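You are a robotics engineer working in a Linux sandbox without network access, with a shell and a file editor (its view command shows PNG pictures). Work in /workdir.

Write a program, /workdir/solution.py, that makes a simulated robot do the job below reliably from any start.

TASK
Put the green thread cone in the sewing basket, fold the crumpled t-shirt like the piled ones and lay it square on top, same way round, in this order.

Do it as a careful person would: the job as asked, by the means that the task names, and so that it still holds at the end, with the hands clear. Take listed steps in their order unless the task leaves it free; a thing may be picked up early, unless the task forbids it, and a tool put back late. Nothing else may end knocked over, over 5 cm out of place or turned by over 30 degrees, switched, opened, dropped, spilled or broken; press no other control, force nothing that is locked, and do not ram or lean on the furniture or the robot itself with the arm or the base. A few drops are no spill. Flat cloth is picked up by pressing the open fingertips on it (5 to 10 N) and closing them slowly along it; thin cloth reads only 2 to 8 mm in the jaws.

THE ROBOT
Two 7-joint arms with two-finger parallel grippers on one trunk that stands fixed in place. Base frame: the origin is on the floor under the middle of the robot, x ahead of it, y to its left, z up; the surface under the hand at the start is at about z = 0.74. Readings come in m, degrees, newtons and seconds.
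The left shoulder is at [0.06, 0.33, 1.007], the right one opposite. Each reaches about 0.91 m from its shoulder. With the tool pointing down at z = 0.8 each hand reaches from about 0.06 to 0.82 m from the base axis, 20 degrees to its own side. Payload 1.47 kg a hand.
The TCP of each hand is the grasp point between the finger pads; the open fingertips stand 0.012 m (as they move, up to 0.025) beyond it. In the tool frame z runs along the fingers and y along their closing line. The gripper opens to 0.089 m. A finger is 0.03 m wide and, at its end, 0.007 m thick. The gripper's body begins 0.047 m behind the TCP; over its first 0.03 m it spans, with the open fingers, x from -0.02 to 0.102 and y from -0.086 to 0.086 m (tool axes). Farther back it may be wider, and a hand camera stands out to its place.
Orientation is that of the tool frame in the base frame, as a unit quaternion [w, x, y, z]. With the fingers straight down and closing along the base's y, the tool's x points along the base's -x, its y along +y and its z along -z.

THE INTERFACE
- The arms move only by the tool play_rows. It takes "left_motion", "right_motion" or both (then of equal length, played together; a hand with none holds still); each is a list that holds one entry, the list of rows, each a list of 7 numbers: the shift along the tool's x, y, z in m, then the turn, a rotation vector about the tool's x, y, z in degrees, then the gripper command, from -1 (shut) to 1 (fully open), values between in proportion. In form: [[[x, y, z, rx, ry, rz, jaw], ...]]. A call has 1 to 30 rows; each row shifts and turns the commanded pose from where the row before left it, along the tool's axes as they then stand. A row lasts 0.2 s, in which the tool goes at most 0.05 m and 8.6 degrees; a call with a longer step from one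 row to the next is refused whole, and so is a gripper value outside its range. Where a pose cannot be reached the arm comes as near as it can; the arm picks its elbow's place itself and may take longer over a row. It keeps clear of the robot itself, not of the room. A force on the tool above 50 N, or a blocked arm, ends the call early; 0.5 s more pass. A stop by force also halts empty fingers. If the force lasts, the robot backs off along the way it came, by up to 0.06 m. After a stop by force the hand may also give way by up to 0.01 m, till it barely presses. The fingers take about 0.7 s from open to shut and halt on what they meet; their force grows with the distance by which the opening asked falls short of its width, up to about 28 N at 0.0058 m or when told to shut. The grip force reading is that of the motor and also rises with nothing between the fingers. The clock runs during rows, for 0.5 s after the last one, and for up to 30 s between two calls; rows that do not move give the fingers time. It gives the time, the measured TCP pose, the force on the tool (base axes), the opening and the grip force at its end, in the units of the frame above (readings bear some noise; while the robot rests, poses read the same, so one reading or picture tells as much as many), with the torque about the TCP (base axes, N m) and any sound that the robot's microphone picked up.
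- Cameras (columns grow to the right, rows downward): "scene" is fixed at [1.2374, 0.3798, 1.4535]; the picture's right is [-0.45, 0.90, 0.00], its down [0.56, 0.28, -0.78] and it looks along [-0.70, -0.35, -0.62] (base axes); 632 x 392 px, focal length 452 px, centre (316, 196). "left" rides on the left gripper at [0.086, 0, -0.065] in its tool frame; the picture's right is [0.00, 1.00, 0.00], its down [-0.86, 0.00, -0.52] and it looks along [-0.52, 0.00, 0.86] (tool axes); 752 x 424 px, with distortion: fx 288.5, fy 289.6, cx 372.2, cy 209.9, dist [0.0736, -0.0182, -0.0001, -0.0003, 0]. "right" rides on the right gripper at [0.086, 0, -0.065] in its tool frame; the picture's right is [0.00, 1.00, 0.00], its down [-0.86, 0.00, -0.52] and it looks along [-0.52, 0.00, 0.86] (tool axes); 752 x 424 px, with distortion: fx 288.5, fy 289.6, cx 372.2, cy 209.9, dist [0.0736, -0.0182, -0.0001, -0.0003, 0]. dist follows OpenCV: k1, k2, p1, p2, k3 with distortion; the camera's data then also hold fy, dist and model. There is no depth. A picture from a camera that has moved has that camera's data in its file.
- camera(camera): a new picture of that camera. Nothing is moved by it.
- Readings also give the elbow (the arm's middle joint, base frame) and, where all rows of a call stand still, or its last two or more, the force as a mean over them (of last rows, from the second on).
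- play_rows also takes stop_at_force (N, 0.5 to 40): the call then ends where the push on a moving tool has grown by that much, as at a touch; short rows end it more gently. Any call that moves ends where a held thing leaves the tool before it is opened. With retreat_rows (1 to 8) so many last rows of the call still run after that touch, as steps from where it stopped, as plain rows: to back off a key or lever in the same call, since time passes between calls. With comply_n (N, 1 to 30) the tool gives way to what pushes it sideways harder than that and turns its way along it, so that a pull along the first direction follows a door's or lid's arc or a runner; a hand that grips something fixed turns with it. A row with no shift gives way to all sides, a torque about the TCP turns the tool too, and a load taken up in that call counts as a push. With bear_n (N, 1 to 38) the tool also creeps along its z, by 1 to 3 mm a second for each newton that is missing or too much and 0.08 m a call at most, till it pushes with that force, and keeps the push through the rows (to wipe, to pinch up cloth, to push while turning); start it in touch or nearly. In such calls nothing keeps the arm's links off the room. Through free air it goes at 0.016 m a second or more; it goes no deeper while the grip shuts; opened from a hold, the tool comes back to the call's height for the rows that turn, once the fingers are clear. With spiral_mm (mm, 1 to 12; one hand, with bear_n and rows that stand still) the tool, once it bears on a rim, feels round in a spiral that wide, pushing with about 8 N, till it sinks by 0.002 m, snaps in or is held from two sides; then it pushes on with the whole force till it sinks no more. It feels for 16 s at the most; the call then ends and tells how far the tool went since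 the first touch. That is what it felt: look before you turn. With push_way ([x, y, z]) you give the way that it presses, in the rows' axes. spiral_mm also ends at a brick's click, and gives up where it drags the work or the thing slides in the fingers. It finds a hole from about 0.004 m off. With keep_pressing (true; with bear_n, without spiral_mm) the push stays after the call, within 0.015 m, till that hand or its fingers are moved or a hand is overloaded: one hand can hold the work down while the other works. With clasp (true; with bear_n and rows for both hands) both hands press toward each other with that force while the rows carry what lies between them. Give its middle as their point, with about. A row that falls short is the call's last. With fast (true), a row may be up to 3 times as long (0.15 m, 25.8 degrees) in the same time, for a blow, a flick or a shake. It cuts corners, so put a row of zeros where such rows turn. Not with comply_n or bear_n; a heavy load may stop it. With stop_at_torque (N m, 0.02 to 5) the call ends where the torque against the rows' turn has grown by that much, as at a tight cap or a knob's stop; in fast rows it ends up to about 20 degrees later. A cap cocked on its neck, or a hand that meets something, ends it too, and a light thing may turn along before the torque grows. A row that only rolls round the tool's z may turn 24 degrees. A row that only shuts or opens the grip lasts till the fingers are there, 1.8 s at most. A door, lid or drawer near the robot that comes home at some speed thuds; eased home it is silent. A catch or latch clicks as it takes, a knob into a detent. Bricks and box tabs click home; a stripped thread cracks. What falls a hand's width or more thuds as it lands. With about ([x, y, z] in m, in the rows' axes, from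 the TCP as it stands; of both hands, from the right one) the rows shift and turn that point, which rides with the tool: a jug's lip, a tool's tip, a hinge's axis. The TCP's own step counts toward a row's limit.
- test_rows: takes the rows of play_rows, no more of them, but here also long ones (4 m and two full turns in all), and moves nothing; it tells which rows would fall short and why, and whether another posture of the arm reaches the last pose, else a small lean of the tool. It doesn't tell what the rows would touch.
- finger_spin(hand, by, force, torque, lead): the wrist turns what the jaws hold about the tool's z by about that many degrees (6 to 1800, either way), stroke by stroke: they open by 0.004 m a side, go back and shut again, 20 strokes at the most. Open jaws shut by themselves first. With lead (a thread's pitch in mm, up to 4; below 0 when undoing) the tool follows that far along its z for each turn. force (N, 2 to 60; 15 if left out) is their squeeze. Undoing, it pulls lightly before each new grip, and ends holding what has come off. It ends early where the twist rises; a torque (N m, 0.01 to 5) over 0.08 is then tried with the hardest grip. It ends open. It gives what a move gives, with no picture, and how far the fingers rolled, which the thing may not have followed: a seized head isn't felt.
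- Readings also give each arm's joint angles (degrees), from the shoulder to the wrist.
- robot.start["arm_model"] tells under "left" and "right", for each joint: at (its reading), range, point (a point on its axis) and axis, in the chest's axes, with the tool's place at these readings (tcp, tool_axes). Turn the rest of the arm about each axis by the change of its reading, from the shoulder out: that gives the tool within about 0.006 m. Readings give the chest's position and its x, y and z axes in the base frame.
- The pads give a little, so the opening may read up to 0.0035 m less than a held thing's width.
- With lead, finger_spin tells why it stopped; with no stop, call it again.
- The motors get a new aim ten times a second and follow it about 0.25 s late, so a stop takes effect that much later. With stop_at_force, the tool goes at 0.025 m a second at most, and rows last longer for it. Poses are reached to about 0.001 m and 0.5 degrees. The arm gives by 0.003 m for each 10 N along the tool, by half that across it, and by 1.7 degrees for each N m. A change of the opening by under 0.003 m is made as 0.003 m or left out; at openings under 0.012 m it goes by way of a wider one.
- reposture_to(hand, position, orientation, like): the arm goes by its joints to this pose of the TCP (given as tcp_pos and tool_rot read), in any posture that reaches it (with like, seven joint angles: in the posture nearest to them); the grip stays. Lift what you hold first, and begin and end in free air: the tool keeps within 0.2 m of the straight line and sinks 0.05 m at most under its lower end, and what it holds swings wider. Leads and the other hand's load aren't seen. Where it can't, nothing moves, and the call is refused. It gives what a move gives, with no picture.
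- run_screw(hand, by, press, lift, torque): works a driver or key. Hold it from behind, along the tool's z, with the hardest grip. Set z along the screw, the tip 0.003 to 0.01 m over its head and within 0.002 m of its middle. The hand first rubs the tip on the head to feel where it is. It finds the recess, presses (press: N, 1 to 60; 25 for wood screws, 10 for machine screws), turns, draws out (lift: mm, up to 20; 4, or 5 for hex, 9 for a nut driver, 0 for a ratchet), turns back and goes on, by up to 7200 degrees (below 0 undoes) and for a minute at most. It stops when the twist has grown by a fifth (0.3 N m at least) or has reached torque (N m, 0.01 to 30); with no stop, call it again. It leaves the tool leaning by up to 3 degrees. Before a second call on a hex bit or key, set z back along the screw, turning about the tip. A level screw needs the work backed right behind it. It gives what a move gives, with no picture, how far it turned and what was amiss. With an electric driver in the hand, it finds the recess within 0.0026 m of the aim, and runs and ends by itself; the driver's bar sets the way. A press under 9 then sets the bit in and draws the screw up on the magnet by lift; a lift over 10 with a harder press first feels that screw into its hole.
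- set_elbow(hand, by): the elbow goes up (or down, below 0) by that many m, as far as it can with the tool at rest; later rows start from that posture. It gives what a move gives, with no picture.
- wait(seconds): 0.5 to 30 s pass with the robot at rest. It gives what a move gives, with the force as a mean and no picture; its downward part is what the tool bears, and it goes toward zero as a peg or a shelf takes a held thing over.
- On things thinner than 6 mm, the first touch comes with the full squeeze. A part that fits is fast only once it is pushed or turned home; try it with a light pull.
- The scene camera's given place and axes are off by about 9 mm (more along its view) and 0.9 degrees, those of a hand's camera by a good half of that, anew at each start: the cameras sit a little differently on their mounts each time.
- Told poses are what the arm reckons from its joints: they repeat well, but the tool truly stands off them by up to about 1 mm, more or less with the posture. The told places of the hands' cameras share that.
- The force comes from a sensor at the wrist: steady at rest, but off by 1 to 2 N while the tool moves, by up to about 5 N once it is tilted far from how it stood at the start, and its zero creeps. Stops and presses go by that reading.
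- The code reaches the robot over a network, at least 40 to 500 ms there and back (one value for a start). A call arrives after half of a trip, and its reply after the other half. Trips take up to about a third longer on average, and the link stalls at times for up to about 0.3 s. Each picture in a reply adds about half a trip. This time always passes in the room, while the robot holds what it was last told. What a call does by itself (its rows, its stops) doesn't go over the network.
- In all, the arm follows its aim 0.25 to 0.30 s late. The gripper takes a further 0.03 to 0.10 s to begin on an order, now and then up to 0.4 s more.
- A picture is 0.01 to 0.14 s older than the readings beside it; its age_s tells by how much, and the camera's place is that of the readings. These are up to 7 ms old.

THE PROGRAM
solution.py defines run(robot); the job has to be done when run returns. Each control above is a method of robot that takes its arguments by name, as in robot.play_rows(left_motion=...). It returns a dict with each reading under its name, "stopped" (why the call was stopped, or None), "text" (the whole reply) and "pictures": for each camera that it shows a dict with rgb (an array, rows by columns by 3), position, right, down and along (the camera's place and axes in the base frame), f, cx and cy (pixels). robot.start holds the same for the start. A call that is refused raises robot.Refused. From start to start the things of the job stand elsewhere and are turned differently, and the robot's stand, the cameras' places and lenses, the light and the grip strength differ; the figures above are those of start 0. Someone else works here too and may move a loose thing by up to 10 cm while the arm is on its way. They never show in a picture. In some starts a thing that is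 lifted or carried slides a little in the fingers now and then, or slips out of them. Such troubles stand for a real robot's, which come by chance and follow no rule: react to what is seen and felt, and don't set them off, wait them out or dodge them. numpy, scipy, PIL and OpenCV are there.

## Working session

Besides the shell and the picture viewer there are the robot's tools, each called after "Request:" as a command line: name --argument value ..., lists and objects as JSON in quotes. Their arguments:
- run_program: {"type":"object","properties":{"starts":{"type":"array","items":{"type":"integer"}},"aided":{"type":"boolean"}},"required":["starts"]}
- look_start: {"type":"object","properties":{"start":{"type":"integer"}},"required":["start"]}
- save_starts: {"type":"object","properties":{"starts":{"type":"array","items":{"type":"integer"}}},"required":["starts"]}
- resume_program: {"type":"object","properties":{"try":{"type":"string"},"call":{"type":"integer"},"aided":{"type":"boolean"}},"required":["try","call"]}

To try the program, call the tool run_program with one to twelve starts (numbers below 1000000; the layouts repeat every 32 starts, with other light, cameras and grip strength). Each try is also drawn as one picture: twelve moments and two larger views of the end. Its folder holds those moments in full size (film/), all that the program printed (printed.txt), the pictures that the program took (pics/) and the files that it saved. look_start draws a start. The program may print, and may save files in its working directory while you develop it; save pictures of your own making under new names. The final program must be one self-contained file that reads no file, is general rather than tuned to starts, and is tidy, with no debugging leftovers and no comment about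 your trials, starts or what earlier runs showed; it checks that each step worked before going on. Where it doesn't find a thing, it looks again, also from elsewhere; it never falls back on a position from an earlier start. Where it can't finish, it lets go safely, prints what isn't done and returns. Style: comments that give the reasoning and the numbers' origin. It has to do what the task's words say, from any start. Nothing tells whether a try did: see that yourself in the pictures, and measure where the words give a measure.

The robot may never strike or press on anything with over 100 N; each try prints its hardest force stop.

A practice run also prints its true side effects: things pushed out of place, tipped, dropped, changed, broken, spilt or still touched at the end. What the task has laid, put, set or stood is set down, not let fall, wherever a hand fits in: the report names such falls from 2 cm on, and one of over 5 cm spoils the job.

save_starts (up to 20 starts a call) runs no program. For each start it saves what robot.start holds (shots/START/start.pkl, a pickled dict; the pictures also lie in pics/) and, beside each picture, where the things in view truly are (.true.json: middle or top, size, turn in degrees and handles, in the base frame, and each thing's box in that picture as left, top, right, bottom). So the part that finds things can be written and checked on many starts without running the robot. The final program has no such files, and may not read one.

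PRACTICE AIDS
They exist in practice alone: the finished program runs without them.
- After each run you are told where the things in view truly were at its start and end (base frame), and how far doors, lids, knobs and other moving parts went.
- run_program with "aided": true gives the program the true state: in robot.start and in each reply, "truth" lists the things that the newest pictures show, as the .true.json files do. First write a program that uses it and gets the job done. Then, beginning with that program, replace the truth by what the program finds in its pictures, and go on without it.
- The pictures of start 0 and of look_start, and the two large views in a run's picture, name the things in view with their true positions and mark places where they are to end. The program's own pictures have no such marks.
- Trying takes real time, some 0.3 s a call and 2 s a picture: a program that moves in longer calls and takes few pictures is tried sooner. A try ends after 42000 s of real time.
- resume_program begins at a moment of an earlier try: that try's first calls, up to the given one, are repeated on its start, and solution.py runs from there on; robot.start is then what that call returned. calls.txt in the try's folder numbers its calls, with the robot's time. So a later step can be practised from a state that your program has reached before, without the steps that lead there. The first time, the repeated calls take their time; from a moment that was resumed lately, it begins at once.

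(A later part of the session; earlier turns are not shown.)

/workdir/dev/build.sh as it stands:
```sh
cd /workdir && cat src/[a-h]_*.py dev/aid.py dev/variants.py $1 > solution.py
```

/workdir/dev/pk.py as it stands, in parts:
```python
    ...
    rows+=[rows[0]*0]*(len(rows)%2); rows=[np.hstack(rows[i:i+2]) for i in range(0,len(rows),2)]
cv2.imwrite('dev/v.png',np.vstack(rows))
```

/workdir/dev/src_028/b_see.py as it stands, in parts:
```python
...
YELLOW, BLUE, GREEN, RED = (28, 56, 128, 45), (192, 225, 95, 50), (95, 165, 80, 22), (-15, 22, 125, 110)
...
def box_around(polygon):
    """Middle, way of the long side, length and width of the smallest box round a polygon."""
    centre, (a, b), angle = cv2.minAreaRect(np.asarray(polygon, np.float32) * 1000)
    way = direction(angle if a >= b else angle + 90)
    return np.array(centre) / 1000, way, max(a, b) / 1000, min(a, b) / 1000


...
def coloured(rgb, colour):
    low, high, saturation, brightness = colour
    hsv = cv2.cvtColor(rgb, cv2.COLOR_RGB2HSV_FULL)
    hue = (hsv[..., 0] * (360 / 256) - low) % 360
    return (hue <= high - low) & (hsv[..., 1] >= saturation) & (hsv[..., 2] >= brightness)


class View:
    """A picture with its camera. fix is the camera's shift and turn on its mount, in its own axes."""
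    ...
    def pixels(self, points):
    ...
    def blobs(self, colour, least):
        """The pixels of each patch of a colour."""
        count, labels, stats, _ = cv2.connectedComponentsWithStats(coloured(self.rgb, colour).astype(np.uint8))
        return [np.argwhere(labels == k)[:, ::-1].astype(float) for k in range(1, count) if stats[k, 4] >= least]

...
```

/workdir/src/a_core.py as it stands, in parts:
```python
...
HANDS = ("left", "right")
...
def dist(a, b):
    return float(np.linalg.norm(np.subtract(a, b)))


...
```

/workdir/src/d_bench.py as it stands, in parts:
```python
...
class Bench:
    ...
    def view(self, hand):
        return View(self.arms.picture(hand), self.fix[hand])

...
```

```bash
cd /workdir; for n in 64 65 67 68 71 77 80 81 92 95 83 91; do echo "== $n"; grep -E "TROUBLE|FAULT|HELD" runs/029_start$n/log.txt | cut -c1-150 | uniq -c; done; sed -n '/SURVEY/,$p' runs/029_start77/log.txt | head -70 | cut -c1-220
```

```text
== 64
      1    HELD True [0.0097, 0.0079]
      1    FAULT the shirt does not lie smooth
      1    FAULT None
== 65
      1    HELD True [0.0087, 0.0099]
      1    FAULT the shirt does not lie smooth
      1    FAULT None
== 67
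      1    HELD True [0.0091, 0.0084]
      1    FAULT the shirt does not lie smooth
      1    FAULT None
== 68
      1    TROUBLE stopped in row 5 (left hand): the held thing left the tool; the commanded pose is now the measured one move carry run
      1    TROUBLE stopped in row 6 (left hand): the held thing left the tool; the commanded pose is now the measured one move carry run
      1    HELD True [0.0069, 0.0096]
      1    FAULT the shirt does not lie smooth
      1    FAULT None
== 71
      1    TROUBLE stopped in row 13 (left hand): the held thing left the tool; the commanded pose is now the measured one move carry run
      1    HELD True [0.0095, 0.0095]
      3    FAULT the shirt does not lie square on the pile
      1    TROUBLE the shirt does not lie square on the pile run pile_shirt run
      1    HELD True [0.0083, 0.0095]
      1    FAULT the shirt does not lie smooth
      1    FAULT None
== 77
      1    TROUBLE the thread cone is not to be seen find run run
      3    TROUBLE the right camera can't be brought over a place look_pose look find
      4    TROUBLE the thread cone is not to be seen find run run
      2    TROUBLE the right camera can't be brought over a place look_pose look find
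      1    TROUBLE the thread cone is not in the basket run run run
== 80
      1    HELD True [0.0099, 0.0081]
      1    FAULT the shirt does not lie smooth
      2    FAULT the shirt does not lie square on the pile
      1    TROUBLE the shirt does not lie square on the pile run pile_shirt run
      1    HELD True [0.0099, 0.0081]
      1    FAULT the shirt does not lie smooth
      1    FAULT None
== 81
      1    TROUBLE the thread cone has moved carry run run
      1    TROUBLE stopped in row 5 (left hand): the held thing left the tool; the commanded pose is now the measured one move carry run
      1    HELD True [0.0088, 0.0096]
      1    FAULT the shirt does not lie smooth
      1    FAULT None
== 92
      1    HELD True [0.0081, 0.0084]
      1    FAULT the shirt does not lie smooth
      1    FAULT None
== 95
      1    HELD True [0.0071, 0.0069]
      3    FAULT the shirt does not lie square on the pile
      1    TROUBLE the shirt does not lie square on the pile run pile_shirt run
      1    HELD True [0.0085, 0.0076]
      1    FAULT the shirt does not lie smooth
      1    FAULT None
== 83
      1    HELD True [0.0091, 0.0099]
      1    FAULT the shirt does not lie smooth
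      1    FAULT None
== 91
      1    HELD True [0.0097, 0.0089]
      2    FAULT the shirt does not lie smooth
      1    FAULT the shirt does not lie square on the pile
      1    TROUBLE the shirt does not lie square on the pile run pile_shirt run
      1    TROUBLE the shirt could not be taken the other way round change_hands step run
      1    HELD True [0.0081, 0.01]
      1    FAULT the shirt does not lie smooth
      1    FAULT None
   SURVEY {'fix': {'left': [0.0, 0.0, 0.0, 0.0, 0.0, 0.0], 'right': [0.0036, 0.003, 0.0017, -0.0044, -0.0014, 0.0007]}, 'table': 0.74, 'pile_level': 0.7757, 'pile_top': 0.7837, 'pile': {'centre': [0.5467, -0.404], 'up': 
38 play go_alone:830 t=43.8 r=1 l[0.42  0.37  1.065] F[ 0.2  0.  -0.4] w0.0887 j[ 11 -24 -14 123  -6  80  24] r[ 0.432 -0.043  1.279] F[ 0.6 -1.  -1.2] w0.0887 j[ 43 -10   2  84 -14  85  43]
39 came run:1270 right []
41 play go_alone:830 t=45.9 r=1 l[0.42  0.37  1.065] F[ 0.6  0.1 -0.2] w0.0887 j[ 11 -24 -14 123  -6  80  24] r[ 0.415 -0.1    1.312] F[ 0.4 -0.9 -0.6] w0.0887 j[ 40  -7   0  70 -12 102  36]
42 came find:1178 right []
44 play go_alone:830 t=49.2 r=2 l[0.496 0.3   1.312] F[ 0.2  0.4 -0.4] w0.0887 j[ 17  -8 -10  72  -4  98   6] r[ 0.42  -0.37   1.065] F[-0.1 -0.3  0. ] w0.0887 j[ 28 -26 -27 123 -12  81  30]
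45 repo untwist:317 t=50.7 r=1 r[ 0.42  -0.37   1.065] F[0.3 0.  0.1] w0.0887 j[ -6 -23   0 123   0  80  19]
46 came find:1178 left []
48 play go_alone:830 t=53.5 r=2 l[0.42  0.37  1.065] F[0.1 0.1 0.1] w0.0887 j[ 10 -24 -14 123  -5  80  24] r[ 0.496 -0.4    1.312] F[ 0.5 -0.9 -0.6] w0.0887 j[-4 -6 -7 70  3 98 -9]
49 came find:1178 right []
51 play go_alone:830 t=56.7 r=2 l[0.42  0.37  1.065] F[0.4 0.  0. ] w0.0887 j[ 11 -24 -14 123  -5  80  24] r[ 0.555 -0.068  1.276] F[ 1.  -1.3 -1.1] w0.0887 j[ 12  -1  20  80 -11  70  32]
52 repo untwist:317 t=58.0 r=1 r[ 0.555 -0.068  1.275] F[ 0.9 -1.  -1.5] w0.0887 j[ 12  -1  20  80 -11  70  32]
53 came find:1178 right []
55 play go_alone:830 t=61.0 r=1 l[0.42  0.37  1.065] F[ 0.2 -0.1 -0.2] w0.0887 j[ 11 -24 -14 123  -5  80  24] r[ 2.950e-01 -1.000e-03  1.312e+00] F[ 0.6 -0.7 -0.7] w0.0887 j[ 22  -7  37  68 -12 108  54]
56 repo untwist:317 t=62.6 r=1 r[ 0.295 -0.     1.312] F[ 0.3 -0.8 -0.5] w0.0887 j[ 56  -5   8  67 -16 109  58]
57 came find:1178 right []
   TROUBLE the thread cone is not to be seen find run run
58 play withdraw:983 t=64.0 r=1 l[0.42  0.37  1.065] F[ 0.  -0.1 -0.2] w0.0887 j[ 10 -24 -14 123  -5  80  24]
59 repo withdraw:987 t=65.3 r=1 l[0.42  0.37  1.065] F[ 0.5 -0.2 -0.3] w0.0887 j[ -6 -23   0 123   0  80  19]
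60 play withdraw:983 t=66.6 r=1 r[ 0.295 -0.     1.312] F[ 0.4 -0.8 -0.6] w0.0887 j[ 56  -5   8  67 -16 109  58]
61 repo withdraw:987 t=68.9 r=1 r[ 0.42  -0.37   1.065] F[-0.2 -0.1  0.3] w0.0887 j[ -6 -22   0 123   0  80  19]
63 play go_alone:830 t=71.9 r=2 l[0.42  0.37  1.066] F[ 0.4  0.  -0.4] w0.0887 j[ -6 -23   0 123   0  80  19] r[ 0.415 -0.1    1.311] F[ 0.4 -0.9 -0.4] w0.0887 j[  7  -8  28  71  -6 102  32]
64 repo untwist:317 t=73.3 r=1 r[ 0.416 -0.101  1.312] F[ 0.2 -0.7 -0.7] w0.0887 j[ 31  -7   7  70 -11 102  35]
65 came find:1178 right []
67 play go_alone:830 t=76.5 r=2 l[0.496 0.299 1.311] F[ 0.4  0.  -0.3] w0.0887 j[ 0 -8  4 72 -1 98  4] r[ 0.42  -0.37   1.064] F[-0.2  0.4  0.2] w0.0887 j[ 17 -24 -19 123  -8  80  26]
68 repo untwist:317 t=77.8 r=1 r[ 0.42  -0.37   1.065] F[-0.1  0.1  0.1] w0.0887 j[ -6 -23   0 123   0  80  19]
69 came find:1178 left []
71 play go_alone:830 t=80.6 r=1 l[0.42  0.37  1.065] F[ 0.6  0.1 -0.1] w0.0887 j[ -6 -22   0 123   0  80  19] r[ 0.495 -0.4    1.312] F[ 0.3 -0.6 -0.7] w0.0887 j[ -3  -7  -7  71   3  98 -10]
72 came find:1178 right []
74 play go_alone:830 t=86.2 r=3 l[0.42  0.37  1.065] F[ 0.5  0.2 -0.2] w0.0887 j[ -6 -22   0 123   0  80  19] r[ 0.12  -1.097  0.971] F[-0.7 -2.3 -0.7] w0.0887 j[ -65   50  -45   66   69   58 -121]
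75 came find:1183 right []
   TROUBLE the right camera can't be brought over a place look_pose look find
76 play withdraw:983 t=87.8 r=1 l[0.42  0.37  1.065] F[ 0.5  0.2 -0.2] w0.0887 j[ -6 -22   0 123   0  80  19]
77 repo withdraw:987 t=88.7 r=0 l[0.42  0.37  1.065] F[ 0.6  0.2 -0.1] w0.0887 j[ -6 -22   0 123   0  80  19]
78 play withdraw:983 t=89.9 r=1 r[ 0.12  -1.097  0.97 ] F[-0.8 -2.3 -0.8] w0.0887 j[ -65   50  -45   66   69   58 -121]
79 repo withdraw:987 t=93.5 r=2 r[ 0.42  -0.37   1.065] F[-0.1 -0.3 -0.3] w0.0887 j[ -6 -23   0 123   0  80  18]
81 play go_alone:830 t=96.6 r=1 l[0.42  0.37  1.065] F[ 0.2  0.  -0.3] w0.0887 j[ -6 -22   0 123   0  80  19] r[ 0.415 -0.101  1.312] F[ 0.4 -0.9 -0.4] w0.0887 j[  7  -8  28  70  -6 102  32]
82 repo untwist:317 t=98.0 r=1 r[ 0.416 -0.1    1.311] F[ 0.1 -0.8 -0.7] w0.0887 j[ 33  -7   6  70 -10 103  35]
83 came find:1178 right []
85 play go_alone:830 t=101.2 r=1 l[0.495 0.3   1.312] F[ 0.2  0.3 -0.2] w0.0887 j[ 1 -8  4 72 -1 98  4] r[ 0.42  -0.37   1.065] F[-0.3 -0.1 -0.1] w0.0887 j[ 18 -24 -20 123  -8  80  26]
86 repo untwist:317 t=102.6 r=1 r[ 0.42  -0.37   1.065] F[-0.1 -0.1  0. ] w0.0887 j[ -6 -23   0 123   0  80  18]
87 came find:1178 left []
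89 play go_alone:830 t=105.4 r=1 l[0.42  0.37  1.065] F[0.2 0.1 0. ] w0.0887 j[ -6 -23  -1 123   0  80  19] r[ 0.496 -0.4    1.312] F[ 0.6 -0.7 -0.4] w0.0887 j[-4 -7 -6 71  2 98 -9]
90 came find:1178 right []
92 play go_alone:830 t=111.0 r=3 l[0.42  0.37  1.065] F[ 0.3  0.  -0.2] w0.0887 j[ -6 -23   0 123   0  80  19] r[ 0.119 -1.1    0.97 ] F[-0.5 -2.1 -0.6] w0.0887 j[ -66   50  -44   65   68   58 -120]
93 came find:1183 right []
   TROUBLE the right camera can't be brought over a place look_pose look find
94 play withdraw:983 t=112.5 r=1 l[0.42  0.37  1.065] F[ 0.3 -0.1 -0.2] w0.0887 j[ -6 -23   0 123   0  80  19]
95 repo withdraw:987 t=113.4 r=0 l[0.42  0.37  1.065] F[ 0.4 -0.1 -0.2] w0.0887 j[ -6 -23   0 123   0  80  19]
96 play withdraw:983 t=114.7 r=1 r[ 0.119 -1.099  0.971] F[-0.5 -2.3 -0.5] w0.0887 j[ -66   50  -44   65   68   58 -120]
97 repo withdraw:987 t=118.5 r=2 r[ 0.42  -0.37   1.064] F[-0.2  0.1  0.3] w0.0887 j[ -7 -23   0 123   0  80  18]
99 play go_alone:830 t=121.5 r=2 l[0.42  0.37  1.065] F[0.4 0.  0.2] w0.0887 j[ -6 -23   0 123   0  80  19] r[ 0.415 -0.1    1.312] F[ 0.3 -0.8 -0.5] w0.0887 j[  6  -8  28  71  -6 102  32]
100 repo untwist:317 t=122.9 r=1 r[ 0.415 -0.1    1.312] F[ 0.3 -0.9 -0.4] w0.0887 j[ 27  -7  11  70 -10 102  35]
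101 came find:1178 right []
103 play go_alone:830 t=126.3 r=2 l[0.495 0.3   1.312] F[ 0.3  0.1 -0.5] w0.0887 j[ 1 -8  3 72 -1 98  4] r[ 0.42  -0.37   1.065] F[-0.2 -0.2  0.4] w0.0887 j[ 18 -25 -20 123  -8  80  27]
104 repo untwist:317 t=127.8 r=1 r[ 0.42  -0.37   1.065] F[-0.2  0.1  0.2] w0.0887 j[ -6 -23  -1 123   0  79  19]
105 came find:1178 left []
107 play go_alone:830 t=130.6 r=1 l[0.42  0.37  1.065] F[0.2 0.1 0. ] w0.0887 j[ -6 -23  -1 123   0  79  19] r[ 0.495 -0.4    1.311] F[ 0.1 -0.5 -0.5] w0.0887 j[-3 -7 -7 71  2 98 -9]
108 came find:1178 right []
110 play go_alone:830 t=136.2 r=3 l[0.42  0.37  1.065] F[ 0.2  0.4 -0.3] w0.0887 j[ -6 -23  -1 123   0  79  19] r[ 0.12  -1.097  0.971] F[-0.9 -2.2 -0.3] w0.0887 j[ -65   50  -44   66   69   58 -121]
111 came find:1183 right []
   TROUBLE the right camera can't be brought over a place look_pose look find
112 play withdraw:983 t=137.7 r=1 l[0.42  0.37  1.065] F[ 0.1  0.2 -0.3] w0.0887 j[ -6 -23  -1 123   0  79  19]
113 repo withdraw:987 t=138.6 r=0 l[0.42  0.37  1.065] F[ 0.1  0.2 -0.4] w0.0887 j[ -6 -23  -1 123   0  79  19]
114 play withdraw:983 t=139.9 r=1 r[ 0.12  -1.096  0.97 ] F[-0.6 -2.  -0.7] w0.0887 j[ -65   50  -44   66   69   58 -121]
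115 repo withdraw:987 t=143.5 r=2 r[ 0.42  -0.37   1.065] F[-0.3 -0.1  0.2] w0.0887 j[ -7 -23   0 123   0  79  18]
117 play go_alone:830 t=146.6 r=2 l[0.42  0.37  1.065] F[ 0.4  0.1 -0.1] w0.0887 j[ -6 -23  -1 123   0  79  19] r[ 0.415 -0.101  1.311] F[ 0.1 -0.9 -0.7] w0.0887 j[  6  -8  28  71  -6 102  32]
118 repo untwist:317 t=148.0 r=1 r[ 0.416 -0.1    1.311] F[ 0.  -0.6 -0.5] w0.0887 j[ 28  -7  10  70 -10 102  35]
119 came find:1178 right []
121 play go_alone:830 t=151.2 r=2 l[0.495 0.3   1.311] F[ 0.2  0.  -0.3] w0.0887 j[ 1 -8  3 72 -1 98  4] r[ 0.419 -0.37   1.064] F[-0.2  0.   0.1] w0.0887 j[ 16 -24 -18 123  -7  80  26]
```

View /workdir/runs/029_start77/film.png

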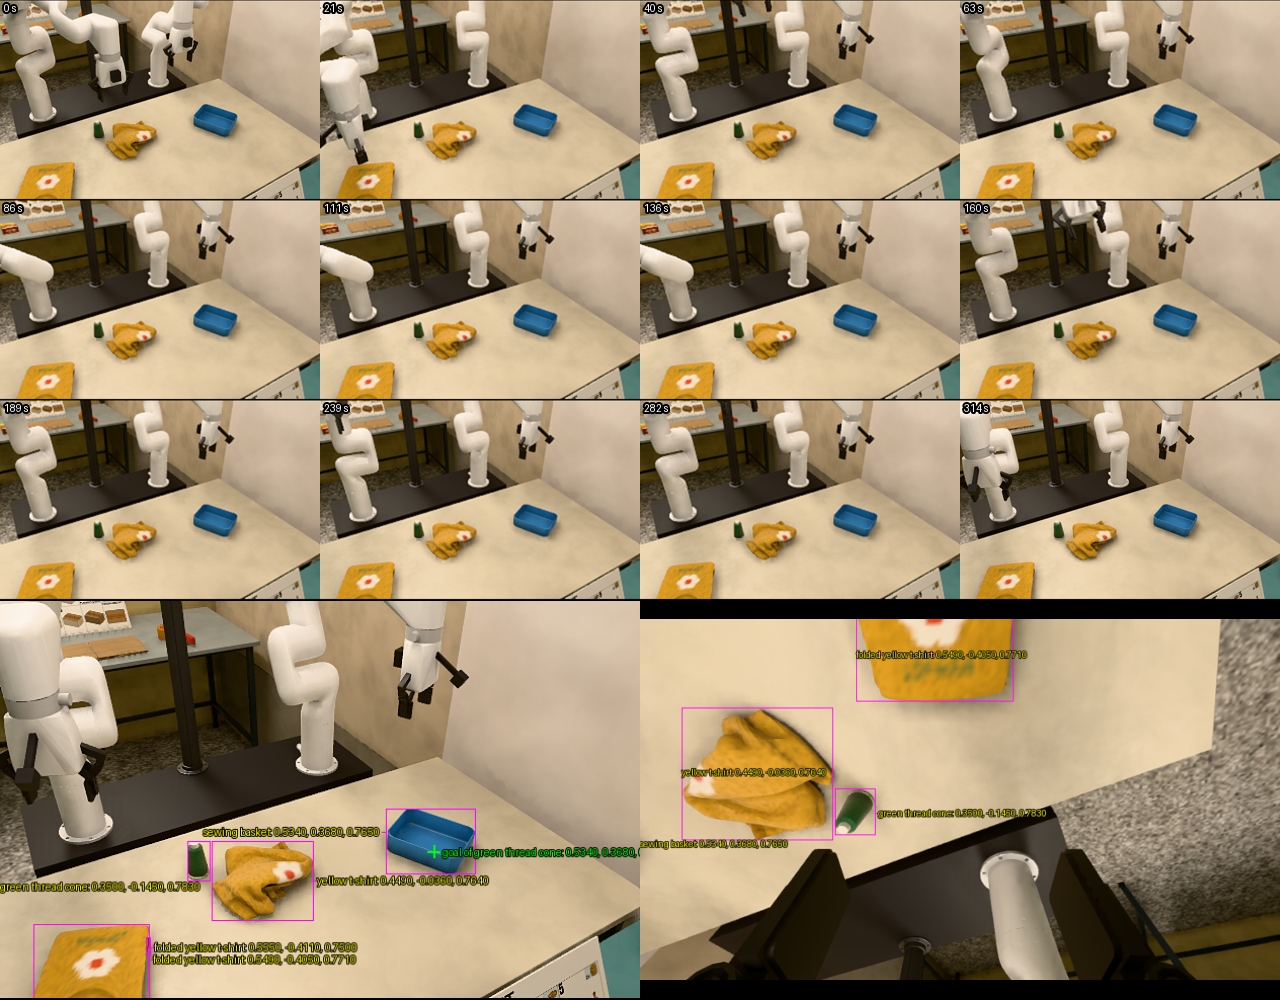

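```bash
cd /workdir; cat > /tmp/cone.py <<'E'
import sys,pickle,glob,os,re
exec(''.join(open(f).read() for f in sorted(glob.glob('src/[a-h]_*.py'))))
tiles=[]
for d in sorted(glob.glob('runs/02[6789]_start*')):
    fs=sorted(glob.glob(d+'/*_find.pkl'))
    if not fs: continue
    lay=int(d.split('start')[1])%32
    import json
    c=[t for f in glob.glob('shots/%d/pics/*.true.json'%lay) for t in json.load(open(f))['things'] if 'cone' in t['name']]
    if not c: continue
    c=np.array(c[0]['centre'])
    p=pickle.load(open(fs[0],'rb')); v=View(p[0],p[3]['fix']['right'])
    u=v.pixels(c).astype(int)
    if u.min()<25: continue
    t=v.rgb[u[1]-24:u[1]+24,u[0]-24:u[0]+24]; hsv=cv2.cvtColor(np.ascontiguousarray(t),cv2.COLOR_RGB2HSV_FULL)
    m=(t[...,1].astype(int)>t[...,0].astype(int)*1.12)&(t[...,1]>t[...,2])
    table=np.median(v.rgb[60:140,300:450].reshape(-1,3),0)
    if m.sum()>10: print(d[5:],m.sum(),'hue',np.percentile(hsv[...,0][m]*360/256,[5,50,95]).round(),'sat',np.percentile(hsv[...,1][m],[5,50,95]),'val',np.percentile(hsv[...,2][m],[5,50,95]),'rgb',np.median(t[m],0),'table',table,'found',coloured(np.ascontiguousarray(t),GREEN).sum())
    else: print(d[5:],'none')
    t=cv2.resize(t,None,fx=2.5,fy=2.5,interpolation=cv2.INTER_NEAREST); cv2.putText(t,d[7:].replace('start',''),(2,11),0,0.4,(255,0,0),1); tiles.append(t)
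tiles+=[tiles[0]*0]*(-len(tiles)%10)
cv2.imwrite('dev/v.png',np.vstack([np.hstack(tiles[i:i+10]) for i in range(0,len(tiles),10)])[...,::-1])
E
python3 /tmp/cone.py
```

```text
Traceback (most recent call last):
  File "/tmp/cone.py", line 18, in <module>
    if m.sum()>10: print(d[5:],m.sum(),'hue',np.percentile(hsv[...,0][m]*360/256,[5,50,95]).round(),'sat',np.percentile(hsv[...,1][m],[5,50,95]),'val',np.percentile(hsv[...,2][m],[5,50,95]),'rgb',np.median(t[m],0),'table',table,'found',coloured(np.ascontiguousarray(t),GREEN).sum())
                                                           ~~~~~~~~~~~~~^~~~
OverflowError: Python integer 360 out of bounds for uint8
```

View /workdir/dev/v.png

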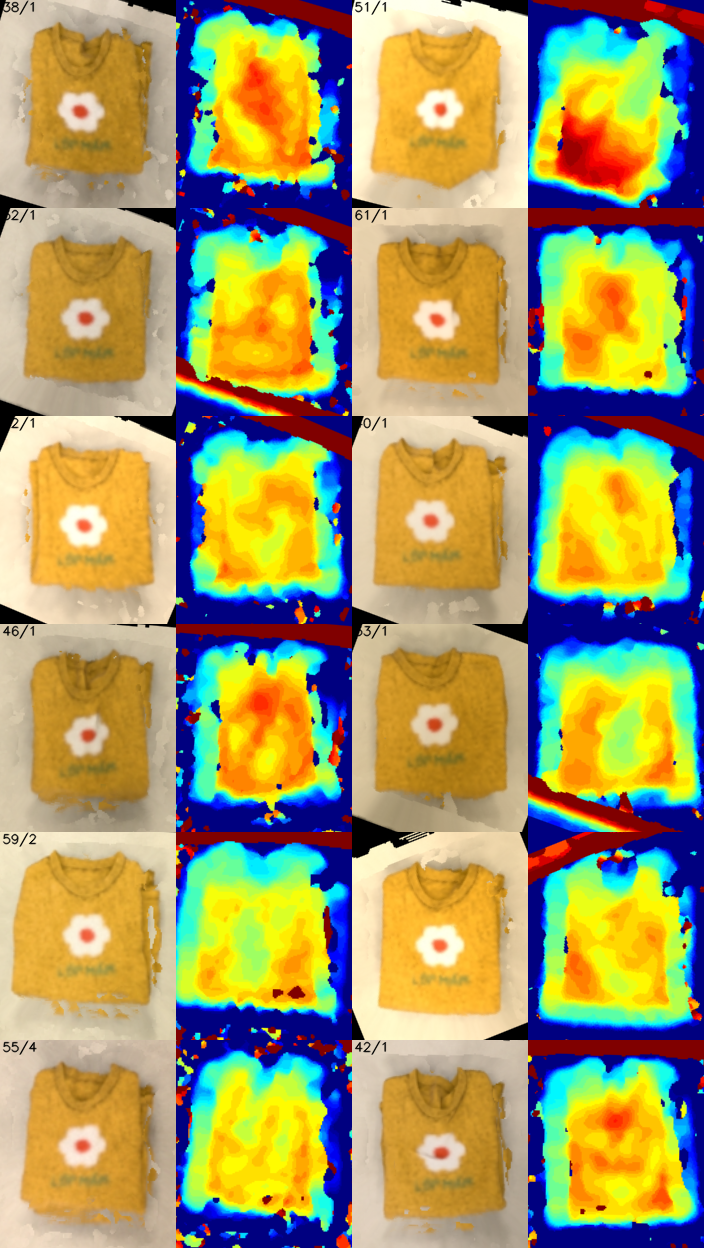

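```bash
cd /workdir; sed -i 's/hsv\[...,0\]\[m\]\*360\/256/hsv[...,0][m]*(360\/256)/' /tmp/cone.py; python3 /tmp/cone.py
```

```text
026_start0 243 hue [ 84. 114. 138.] sat [ 57.  86. 162.] val [ 75.   86.  125.8] rgb [66. 86. 57.] table [196. 186. 159.] found 126
026_start1 174 hue [ 84. 104. 127.] sat [ 61.    81.   141.35] val [ 76.    92.   129.35] rgb [74.5 92.  63. ] table [227. 217. 185.] found 86
026_start13 129 hue [ 92. 111. 130.] sat [ 47.4  72.  113.6] val [ 81.4  95.  123.6] rgb [73. 95. 69.] table [221. 209. 184.] found 49
026_start14 169 hue [ 88. 111. 129.] sat [ 63.4 101.  142.2] val [ 71.4  84.  124.2] rgb [56. 84. 50.] table [215. 176. 145.] found 125
026_start16 228 hue [ 75. 104. 136.] sat [ 53.  67. 204.] val [  6.   89.5 108. ] rgb [72.  89.5 67. ] table [204. 194. 167.] found 66
026_start22 146 hue [ 96. 122. 136.] sat [ 36.25  64.   111.  ] val [ 72.    88.5  116.75] rgb [68.  88.5 67. ] table [190. 153. 121.] found 45
026_start24 160 hue [ 83.  96. 114.] sat [ 62.9  96.5 131. ] val [ 71.  85. 130.] rgb [68. 85. 54.] table [188. 153.  89.] found 85
026_start26 141 hue [ 83. 100. 114.] sat [ 75. 112. 138.] val [ 72.  91. 130.] rgb [63. 91. 51.] table [230. 201. 164.] found 91
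026_start28 110 hue [ 78.  94. 108.] sat [ 94. 126. 154.] val [ 73.    81.5  103.55] rgb [61.  81.5 41. ] table [226. 201. 160.] found 53
026_start3 184 hue [ 89. 112. 135.] sat [ 51.    76.5  136.85] val [ 83.    98.5  140.55] rgb [75.5 98.5 67.5] table [226. 190. 163.] found 86
026_start31 150 hue [ 84. 104. 117.] sat [ 70. 107. 128.] val [ 67.45  79.   105.  ] rgb [54.5 79.  46. ] table [212. 155.  61.] found 113
026_start9 103 hue [ 82.  97. 112.] sat [ 82. 107. 131.] val [ 74.1  86.  112.9] rgb [65. 86. 50.] table [223. 202. 166.] found 60
027_start12 183 hue [136. 152. 158.] sat [ 30.   69.  138.9] val [ 78.   97.  134.9] rgb [70. 97. 83.] table [216. 209. 205.] found 75
027_start14 166 hue [ 90. 114. 129.] sat [ 67.   103.5  145.75] val [ 68.   85.  128.5] rgb [57. 85. 50.] table [214. 168. 130.] found 128
027_start15 131 hue [ 90. 114. 131.] sat [ 53.  80. 129.] val [ 72.5  84.  120. ] rgb [62. 84. 59.] table [198. 183. 158.] found 67
027_start18 175 hue [ 94. 120. 134.] sat [ 46.  77. 129.] val [ 88.  102.  142.9] rgb [ 74. 102.  72.] table [228. 181. 154.] found 85
027_start2 183 hue [104. 134. 142.] sat [ 42.  94. 147.] val [ 65.  77. 107.] rgb [46. 77. 54.] table [186. 139.  43.] found 111
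027_start22 144 hue [ 96. 120. 135.] sat [ 38.  63. 112.] val [ 71.  88. 116.] rgb [69. 88. 67.] table [190. 153. 122.] found 45
027_start24 153 hue [ 83.  98. 115.] sat [ 65.  97. 135.] val [ 72.  87. 121.] rgb [67. 87. 53.] table [189. 152.  65.] found 83
027_start25 225 hue [ 91. 110. 135.] sat [ 45.  62. 132.] val [ 80.   98.  130.6] rgb [80. 98. 75.] table [219. 195. 170.] found 63
027_start26 137 hue [ 82.  98. 110.] sat [ 79.  116.  138.2] val [ 76.  87. 119.] rgb [62. 87. 47.] table [229. 200. 163.] found 90
027_start5 197 hue [ 94. 118. 131.] sat [ 39.8  66.  112.2] val [ 89.6 106.  147. ] rgb [ 86. 106.  79.] table [208. 192. 167.] found 59
027_start8 132 hue [ 90. 104. 120.] sat [ 58.55  84.5  105.  ] val [ 73.    83.   108.45] rgb [63.  83.  55.5] table [198. 145.  46.] found 73
027_start9 111 hue [ 80.  97. 114.] sat [ 82. 103. 135.] val [ 72.5  87.  109.5] rgb [66. 87. 52.] table [223. 202. 166.] found 62
028_start38 208 hue [ 90. 115. 142.] sat [ 48.   71.  150.6] val [ 75.35  84.   113.65] rgb [67. 84. 62.] table [228. 212. 190.] found 77
028_start40 149 hue [ 88. 104. 115.] sat [ 62.8  93.  112.6] val [ 74.   92.  125.2] rgb [67. 92. 60.] table [236. 174.  56.] found 97
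028_start42 156 hue [ 96. 120. 138.] sat [ 43.75  73.   140.5 ] val [ 79.75  92.   124.75] rgb [69.  92.  66.5] table [209. 184. 165.] found 67
028_start43 144 hue [ 82.  98. 118.] sat [ 84. 112. 148.] val [ 76.   92.5 131.4] rgb [68.  92.5 53. ] table [248. 223. 180.] found 86
028_start46 145 hue [ 87. 103. 122.] sat [ 57.2  83.  112.8] val [ 75.   88.  114.8] rgb [68. 88. 60.] table [200.  156.  111.5] found 79
028_start51 89 hue [ 86.  97. 110.] sat [ 62.8  84.  105.8] val [ 98.  110.  132.8] rgb [ 87. 110.  73.] table [255. 203.  89.] found 44
028_start52 149 hue [ 97. 120. 135.] sat [ 45.4  64.  112. ] val [ 68.4  88.  118.6] rgb [69. 88. 67.] table [193. 148.  66.] found 50
028_start53 164 hue [ 82.  98. 114.] sat [ 79.3 118.  148. ] val [ 73.  84. 119.] rgb [58. 84. 44.] table [220. 196. 157.] found 90
028_start55 96 hue [ 94. 112. 130.] sat [ 49.    64.   100.25] val [ 78.75  92.   109.75] rgb [72.  92.  70.5] table [220. 200. 177.] found 24
028_start59 226 hue [ 87. 105. 132.] sat [ 53.    73.5  129.75] val [ 83.    96.5  123.75] rgb [77.  96.5 67. ] table [210. 196. 165.] found 82
028_start61 154 hue [ 84.  99. 121.] sat [ 75.65  99.5  127.35] val [ 84.65  99.   127.7 ] rgb [74. 99. 61.] table [238. 212. 175.] found 92
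028_start62 123 hue [ 87. 103. 122.] sat [ 63.1  81.  110.8] val [ 79.  93. 115.] rgb [73. 93. 64.] table [230. 172.  80.] found 67
029_start64 161 hue [ 86. 105. 128.] sat [ 64.  89. 136.] val [ 92. 104. 142.] rgb [ 78. 104.  67.] table [235. 218. 181.] found 101
029_start65 162 hue [ 94. 118. 138.] sat [ 46.   64.5 130.9] val [ 80.    89.   117.95] rgb [71. 89. 67.] table [225. 211. 191.] found 57
029_start67 156 hue [ 95. 122. 139.] sat [ 40.75  68.5  127.5 ] val [ 86.    98.5  128.25] rgb [73.5 98.5 73. ] table [219. 185. 164.] found 61
029_start68 132 hue [ 83. 105. 127.] sat [ 66.1  97.  136. ] val [ 74.   86.  121.6] rgb [62.5 86.  53.5] table [215. 175. 143.] found 85
029_start71 495 hue [ 70. 104. 141.] sat [ 44.  87. 219.] val [  6.   86.  117.3] rgb [61. 86. 61.] table [219. 212. 188.] found 94
029_start77 64 hue [77. 89. 96.] sat [ 95.15 114.5  130.  ] val [ 91.15  99.5  115.55] rgb [78.5 99.5 54. ] table [255. 239. 192.] found 7
029_start80 148 hue [ 86. 100. 124.] sat [ 67.    81.   123.65] val [ 80.    96.   113.65] rgb [76.5 96.  65.5] table [221. 207. 178.] found 76
029_start81 135 hue [ 86. 105. 129.] sat [ 64.  85. 129.] val [ 80.7  93.  120. ] rgb [69. 93. 62.] table [223. 205. 172.] found 80
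029_start83 110 hue [ 94. 112. 127.] sat [46.   65.   95.55] val [ 71.   84.5 111.1] rgb [65.5 84.5 64. ] table [191. 147.  89.] found 27
029_start91 182 hue [ 87. 112. 134.] sat [ 53.05  80.5  133.95] val [ 86.  95. 129.] rgb [71.5 95.  64. ] table [221. 200. 172.] found 94
029_start92 153 hue [ 96. 120. 135.] sat [ 42.2  64.  114.8] val [ 86.  103.  134.4] rgb [ 81. 103.  78.] table [234. 220. 199.] found 45
029_start95 171 hue [ 90. 111. 124.] sat [ 56.  87. 117.] val [ 61.  73. 104.] rgb [53. 73. 48.] table [173.  134.  103.5] found 103
```

View /workdir/dev/v.png

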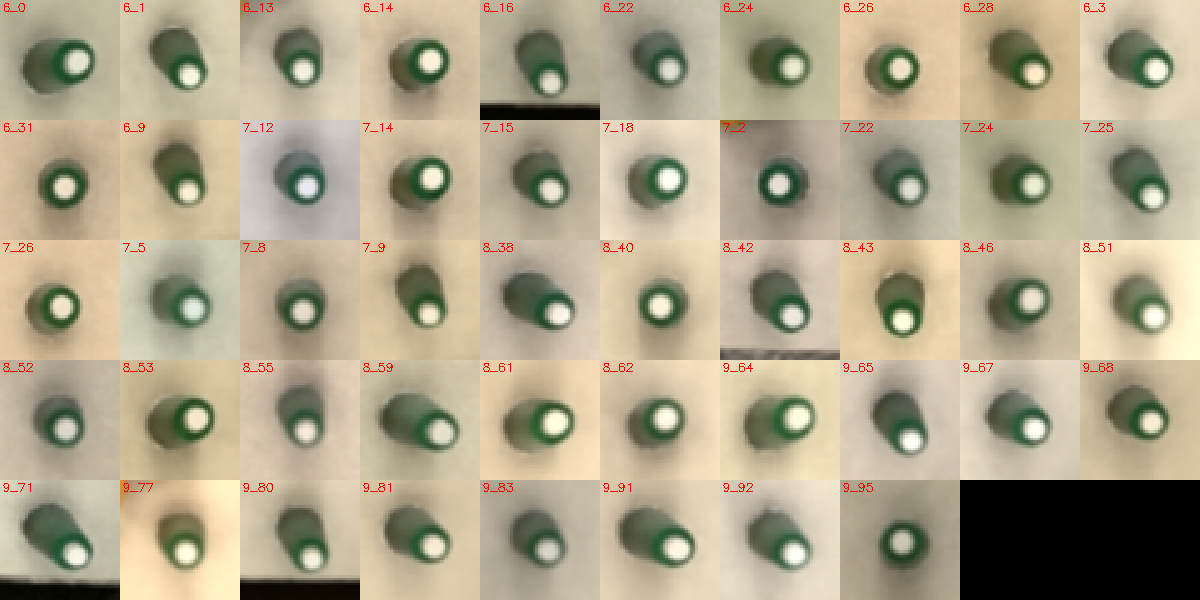

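```bash
cd /workdir; N=2 TWO=1 python3 dev/fl.py 029 64 65 67 68 71 80 81 92 95 83 91;  for n in 64 65 67 68 71 80 81 92 95 83 91; do echo "== $n"; grep -E "BAND" runs/029_start$n/log.txt | sed 's/.*length//' | tr '\n' '|'; echo; done
```

```text
64 0 u -0.001 0.007 v -0.004 0.009 dot [ 0.008 -0.001] far [0.038 0.05 ] all [0.036 0.048]
64 1 u -0.002 0.010 v -0.003 0.010 dot [ 0.008 -0.001] far [0.03  0.038] all [0.032 0.038]
65 0 u -0.002 0.007 v -0.003 0.006 dot [0.009 0.005] far [0.037 0.05 ] all [0.037 0.045]
65 1 u -0.000 0.010 v -0.006 0.012 dot [0.01  0.005] far [0.027 0.035] all [0.033 0.041]
67 0 u -0.006 0.006 v -0.007 -0.000 dot [0.008 0.011] far [0.037 0.053] all [0.037 0.043]
67 1 u 0.002 0.015 v -0.009 -0.002 dot [0.021 0.005] far [0.031 0.037] all [0.033 0.039]
68 0 u 0.001 0.007 v -0.013 0.006 dot [0.023 0.001] far [0.043 0.051] all [0.037 0.049]
68 1 u -0.005 0.018 v -0.007 0.006 dot [0.023 0.001] far [0.031 0.039] all [0.033 0.039]
71 0 u 0.014 0.019 v -0.007 0.008 dot [0.028 0.008] far [0.036 0.066] all [0.034 0.052]
71 1 u 0.014 0.025 v -0.005 0.009 dot [0.03  0.008] far [0.03  0.034] all [0.03  0.036]
71 2 u 0.011 0.025 v -0.006 0.009 dot [0.031 0.01 ] far [0.03  0.034] all [0.03  0.036]
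71 3 u -0.007 0.000 v -0.006 0.012 dot [0.016 0.009] far [0.038 0.046] all [0.036 0.044]
71 4 u -0.001 0.021 v -0.008 0.017 dot [0.027 0.011] far [0.032 0.036] all [0.032 0.036]
80 0 u 0.014 0.018 v -0.010 0.013 dot [0.023 0.019] far [0.036 0.052] all [0.034 0.048]
80 1 u 0.013 0.025 v -0.009 0.011 dot [0.028 0.015] far [0.032 0.036] all [0.032 0.038]
80 2 u 0.011 0.029 v -0.009 0.011 dot [0.033 0.016] far [0.03  0.036] all [0.03  0.036]
80 3 u 0.001 0.006 v -0.007 0.007 dot [0.007 0.005] far [0.036 0.046] all [0.034 0.044]
80 4 u 0.002 0.010 v -0.010 0.008 dot [0.009 0.005] far [0.03  0.034] all [0.032 0.036]
81 0 u -0.008 0.006 v -0.005 0.004 dot [ 0.018 -0.003] far [0.036 0.048] all [0.034 0.044]
81 1 u -0.009 0.015 v -0.005 0.010 dot [ 0.016 -0.001] far [0.024 0.032] all [0.028 0.034]
92 0 u -0.001 0.004 v -0.006 0.006 dot [0.013 0.013] far [0.039 0.059] all [0.035 0.053]
92 1 u 0.003 0.014 v -0.005 0.004 dot [0.023 0.007] far [0.031 0.037] all [0.031 0.037]
95 0 u -0.012 0.006 v -0.013 0.010 dot [0.031 0.016] far [0.039 0.063] all [0.039 0.051]
95 1 u -0.013 0.019 v -0.013 0.009 dot [0.029 0.016] far [0.029 0.037] all [0.035 0.039]
95 2 u -0.013 0.019 v -0.016 0.010 dot [0.032 0.016] far [0.027 0.035] all [0.033 0.039]
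95 3 u -0.016 0.006 v -0.012 -0.001 dot [0.007 0.016] far [0.035 0.047] all [0.035 0.045]
95 4 u -0.015 0.006 v -0.012 0.001 dot [0.006 0.016] far [0.029 0.035] all [0.033 0.037]
83 0 u 0.004 0.007 v -0.004 0.003 dot [0.015 0.005] far [0.039 0.049] all [0.035 0.045]
83 1 u 0.003 0.014 v -0.005 0.003 dot [0.017 0.004] far [0.029 0.037] all [0.033 0.037]
91 0 u -0.010 0.004 v -0.008 0.004 dot [0.016 0.004] far [0.037 0.043] all [0.035 0.041]
91 1 u -0.002 0.016 v -0.004 0.016 dot [0.026 0.012] far [0.031 0.049] all [0.033 0.039]
91 2 u 0.010 0.030 v -0.004 0.018 dot [0.034 0.01 ] far [0.029 0.035] all [0.031 0.037]
91 3 u -0.000 0.006 v -0.012 0.011 dot [ 0.004 -0.004] far [0.031 0.047] all [0.033 0.041]
91 4 u -0.013 0.009 v -0.012 0.011 dot [ 0.006 -0.004] far [0.029 0.037] all [0.031 0.037]
== 64
 0.431 width 0.178 bulge 0.004| 0.233 width 0.185 bulge 0.003| 0.233 width 0.185 bulge 0.003|
== 65
 0.439 width 0.188 bulge 0.004| 0.244 width 0.190 bulge 0.003| 0.244 width 0.191 bulge 0.002|
== 67
 0.429 width 0.176 bulge 0.005| 0.233 width 0.174 bulge 0.003| 0.232 width 0.175 bulge 0.002|
== 68
 0.425 width 0.177 bulge 0.004| 0.236 width 0.178 bulge 0.006| 0.237 width 0.186 bulge 0.003|
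== 71
 0.428 width 0.180 bulge 0.003| 0.235 width 0.180 bulge 0.003| 0.233 width 0.181 bulge 0.002| 0.426 width 0.175 bulge 0.004| 0.234 width 0.173 bulge 0.004| 0.233 width 0.178 bulge 0.003|
== 80
 0.433 width 0.175 bulge 0.005| 0.238 width 0.178 bulge 0.005| 0.237 width 0.180 bulge 0.005| 0.436 width 0.180 bulge 0.004| 0.241 width 0.178 bulge 0.003| 0.239 width 0.180 bulge 0.003|
== 81
 0.427 width 0.181 bulge 0.003| 0.230 width 0.182 bulge 0.002| 0.228 width 0.184 bulge 0.003|
== 92
 0.428 width 0.177 bulge 0.005| 0.229 width 0.182 bulge 0.007| 0.226 width 0.187 bulge 0.004|
== 95
 0.430 width 0.175 bulge 0.008| 0.247 width 0.180 bulge 0.007| 0.245 width 0.184 bulge 0.009| 0.433 width 0.179 bulge 0.003| 0.239 width 0.181 bulge 0.006| 0.238 width 0.184 bulge 0.004|
== 83
 0.431 width 0.182 bulge 0.005| 0.241 width 0.183 bulge 0.006| 0.240 width 0.183 bulge 0.003|
== 91
 0.426 width 0.181 bulge 0.005| 0.232 width 0.184 bulge 0.005| 0.229 width 0.184 bulge 0.004| 0.431 width 0.179 bulge 0.007| 0.232 width 0.184 bulge 0.003| 0.231 width 0.184 bulge 0.003|
```

View /workdir/dev/v.png

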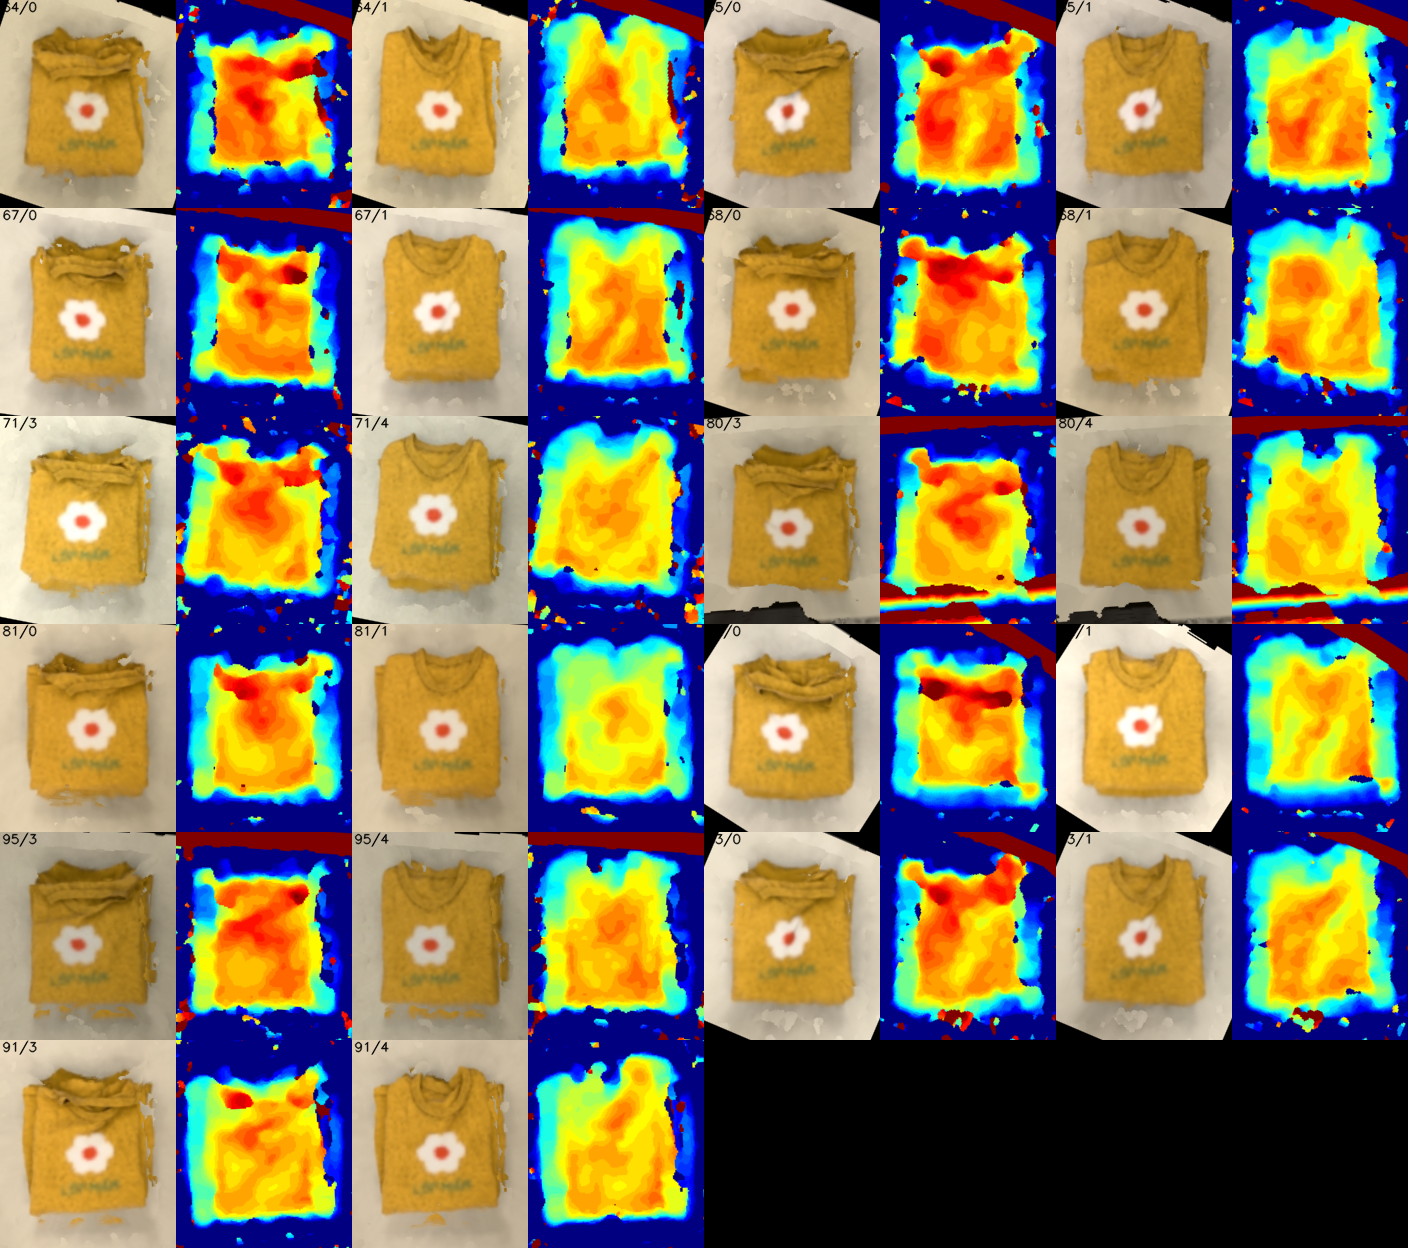

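```bash
cd /workdir; cat > /tmp/cone2.py <<'E'
import sys,pickle,glob,os,re,json
exec(''.join(open(f).read() for f in sorted(glob.glob('src/[a-h]_*.py'))))
def balanced(rgb):
    hsv=cv2.cvtColor(rgb,cv2.COLOR_RGB2HSV_FULL)
    table=np.median(rgb[(hsv[...,1]<110)&(hsv[...,2]>120)],0)
    return np.clip(rgb*(table.min()/table),0,255).astype(np.uint8)
def see(view,rgb,col,st):
    keep=view.rgb; view.rgb=rgb; bl=sorted(view.blobs(col,40),key=len,reverse=True); view.rgb=keep; out=[]
    for blob in bl:
        places=view.places(blob,0.775); centre,way,length,width=box_around(places)
        if 0.025<width<0.075 and length<0.17 and st['edge']-0.03<centre[0]<st['edge']+0.7: out.append((places.mean(0),length,width,len(blob)))
    return out
V={'old':(0,GREEN),'b45':(1,(105,175,45,30)),'b60':(1,(105,175,60,30)),'b75':(1,(105,175,75,30))}
R={k:[] for k in V}
for d in sorted(glob.glob('runs/02[6789]_start*')):
    fs=sorted(glob.glob(d+'/*_find.pkl')+glob.glob(d+'/*_carry.pkl'))
    lay=int(d.split('start')[1])%32
    c=[t for f in glob.glob('shots/%d/pics/*.true.json'%lay) for t in json.load(open(f))['things'] if 'cone' in t['name']]
    c=np.array(c[0]['centre'])
    for i,f in enumerate(fs[:8]):
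        p=pickle.load(open(f,'rb')); hand=min(HANDS,key=lambda h:dist(p[2][h+'_tcp_pos'],p[0]['position'])); v=View(p[0],p[3]['fix'][hand]); b=balanced(v.rgb)
        kind='carry' if 'carry' in f else 'far' if v.position[2]>1.2 else 'near'
        u=v.pixels(c)
        if not(20<u[0]<730 and 20<u[1]<300): continue
        for k,(bal,col) in V.items():
            o=see(v,b if bal else v.rgb,col,p[3])
            R[k].append((kind,d[5:],i,len(o),*( (dist(o[0][0],c[:2]),o[0][1]/o[0][2],o[0][2],o[0][3]) if o else (np.nan,)*4)))
        if kind=='carry': break
for k,rows in R.items():
    for kind in ('far','near','carry'):
        a=np.array([r[3:] for r in rows if r[0]==kind],float); ok=a[:,0]>0
        print(k,kind,len(a),'missed',(~ok).sum(),'multi',(a[:,0]>1).sum(),'err',np.percentile(a[ok,1],[50,90,100]).round(4),'aspect',np.percentile(a[ok,2],[50,90,100]).round(2),'width',np.percentile(a[ok,3],[0,50,100]).round(3),'px',np.percentile(a[ok,4],[0,50]))
    print('   ',[(r[0],r[1],r[2],round(r[4],3)) for r in rows if r[4]>0.03])
E
python3 /tmp/cone2.py
```

```text
Traceback (most recent call last):
  File "/tmp/cone2.py", line 21, in <module>
    p=pickle.load(open(f,'rb')); hand=min(HANDS,key=lambda h:dist(p[2][h+'_tcp_pos'],p[0]['position'])); v=View(p[0],p[3]['fix'][hand]); b=balanced(v.rgb)
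                                      ~~~^^^^^^^^^^^^^^^^^^^^^^^^^^^^^^^^^^^^^^^^^^^^^^^^^^^^^^^^^^^^^^
  File "/tmp/cone2.py", line 21, in <lambda>
    p=pickle.load(open(f,'rb')); hand=min(HANDS,key=lambda h:dist(p[2][h+'_tcp_pos'],p[0]['position'])); v=View(p[0],p[3]['fix'][hand]); b=balanced(v.rgb)
                                                                  ~~~~^^^^^^^^^^^^^^
KeyError: 'left_tcp_pos'
```

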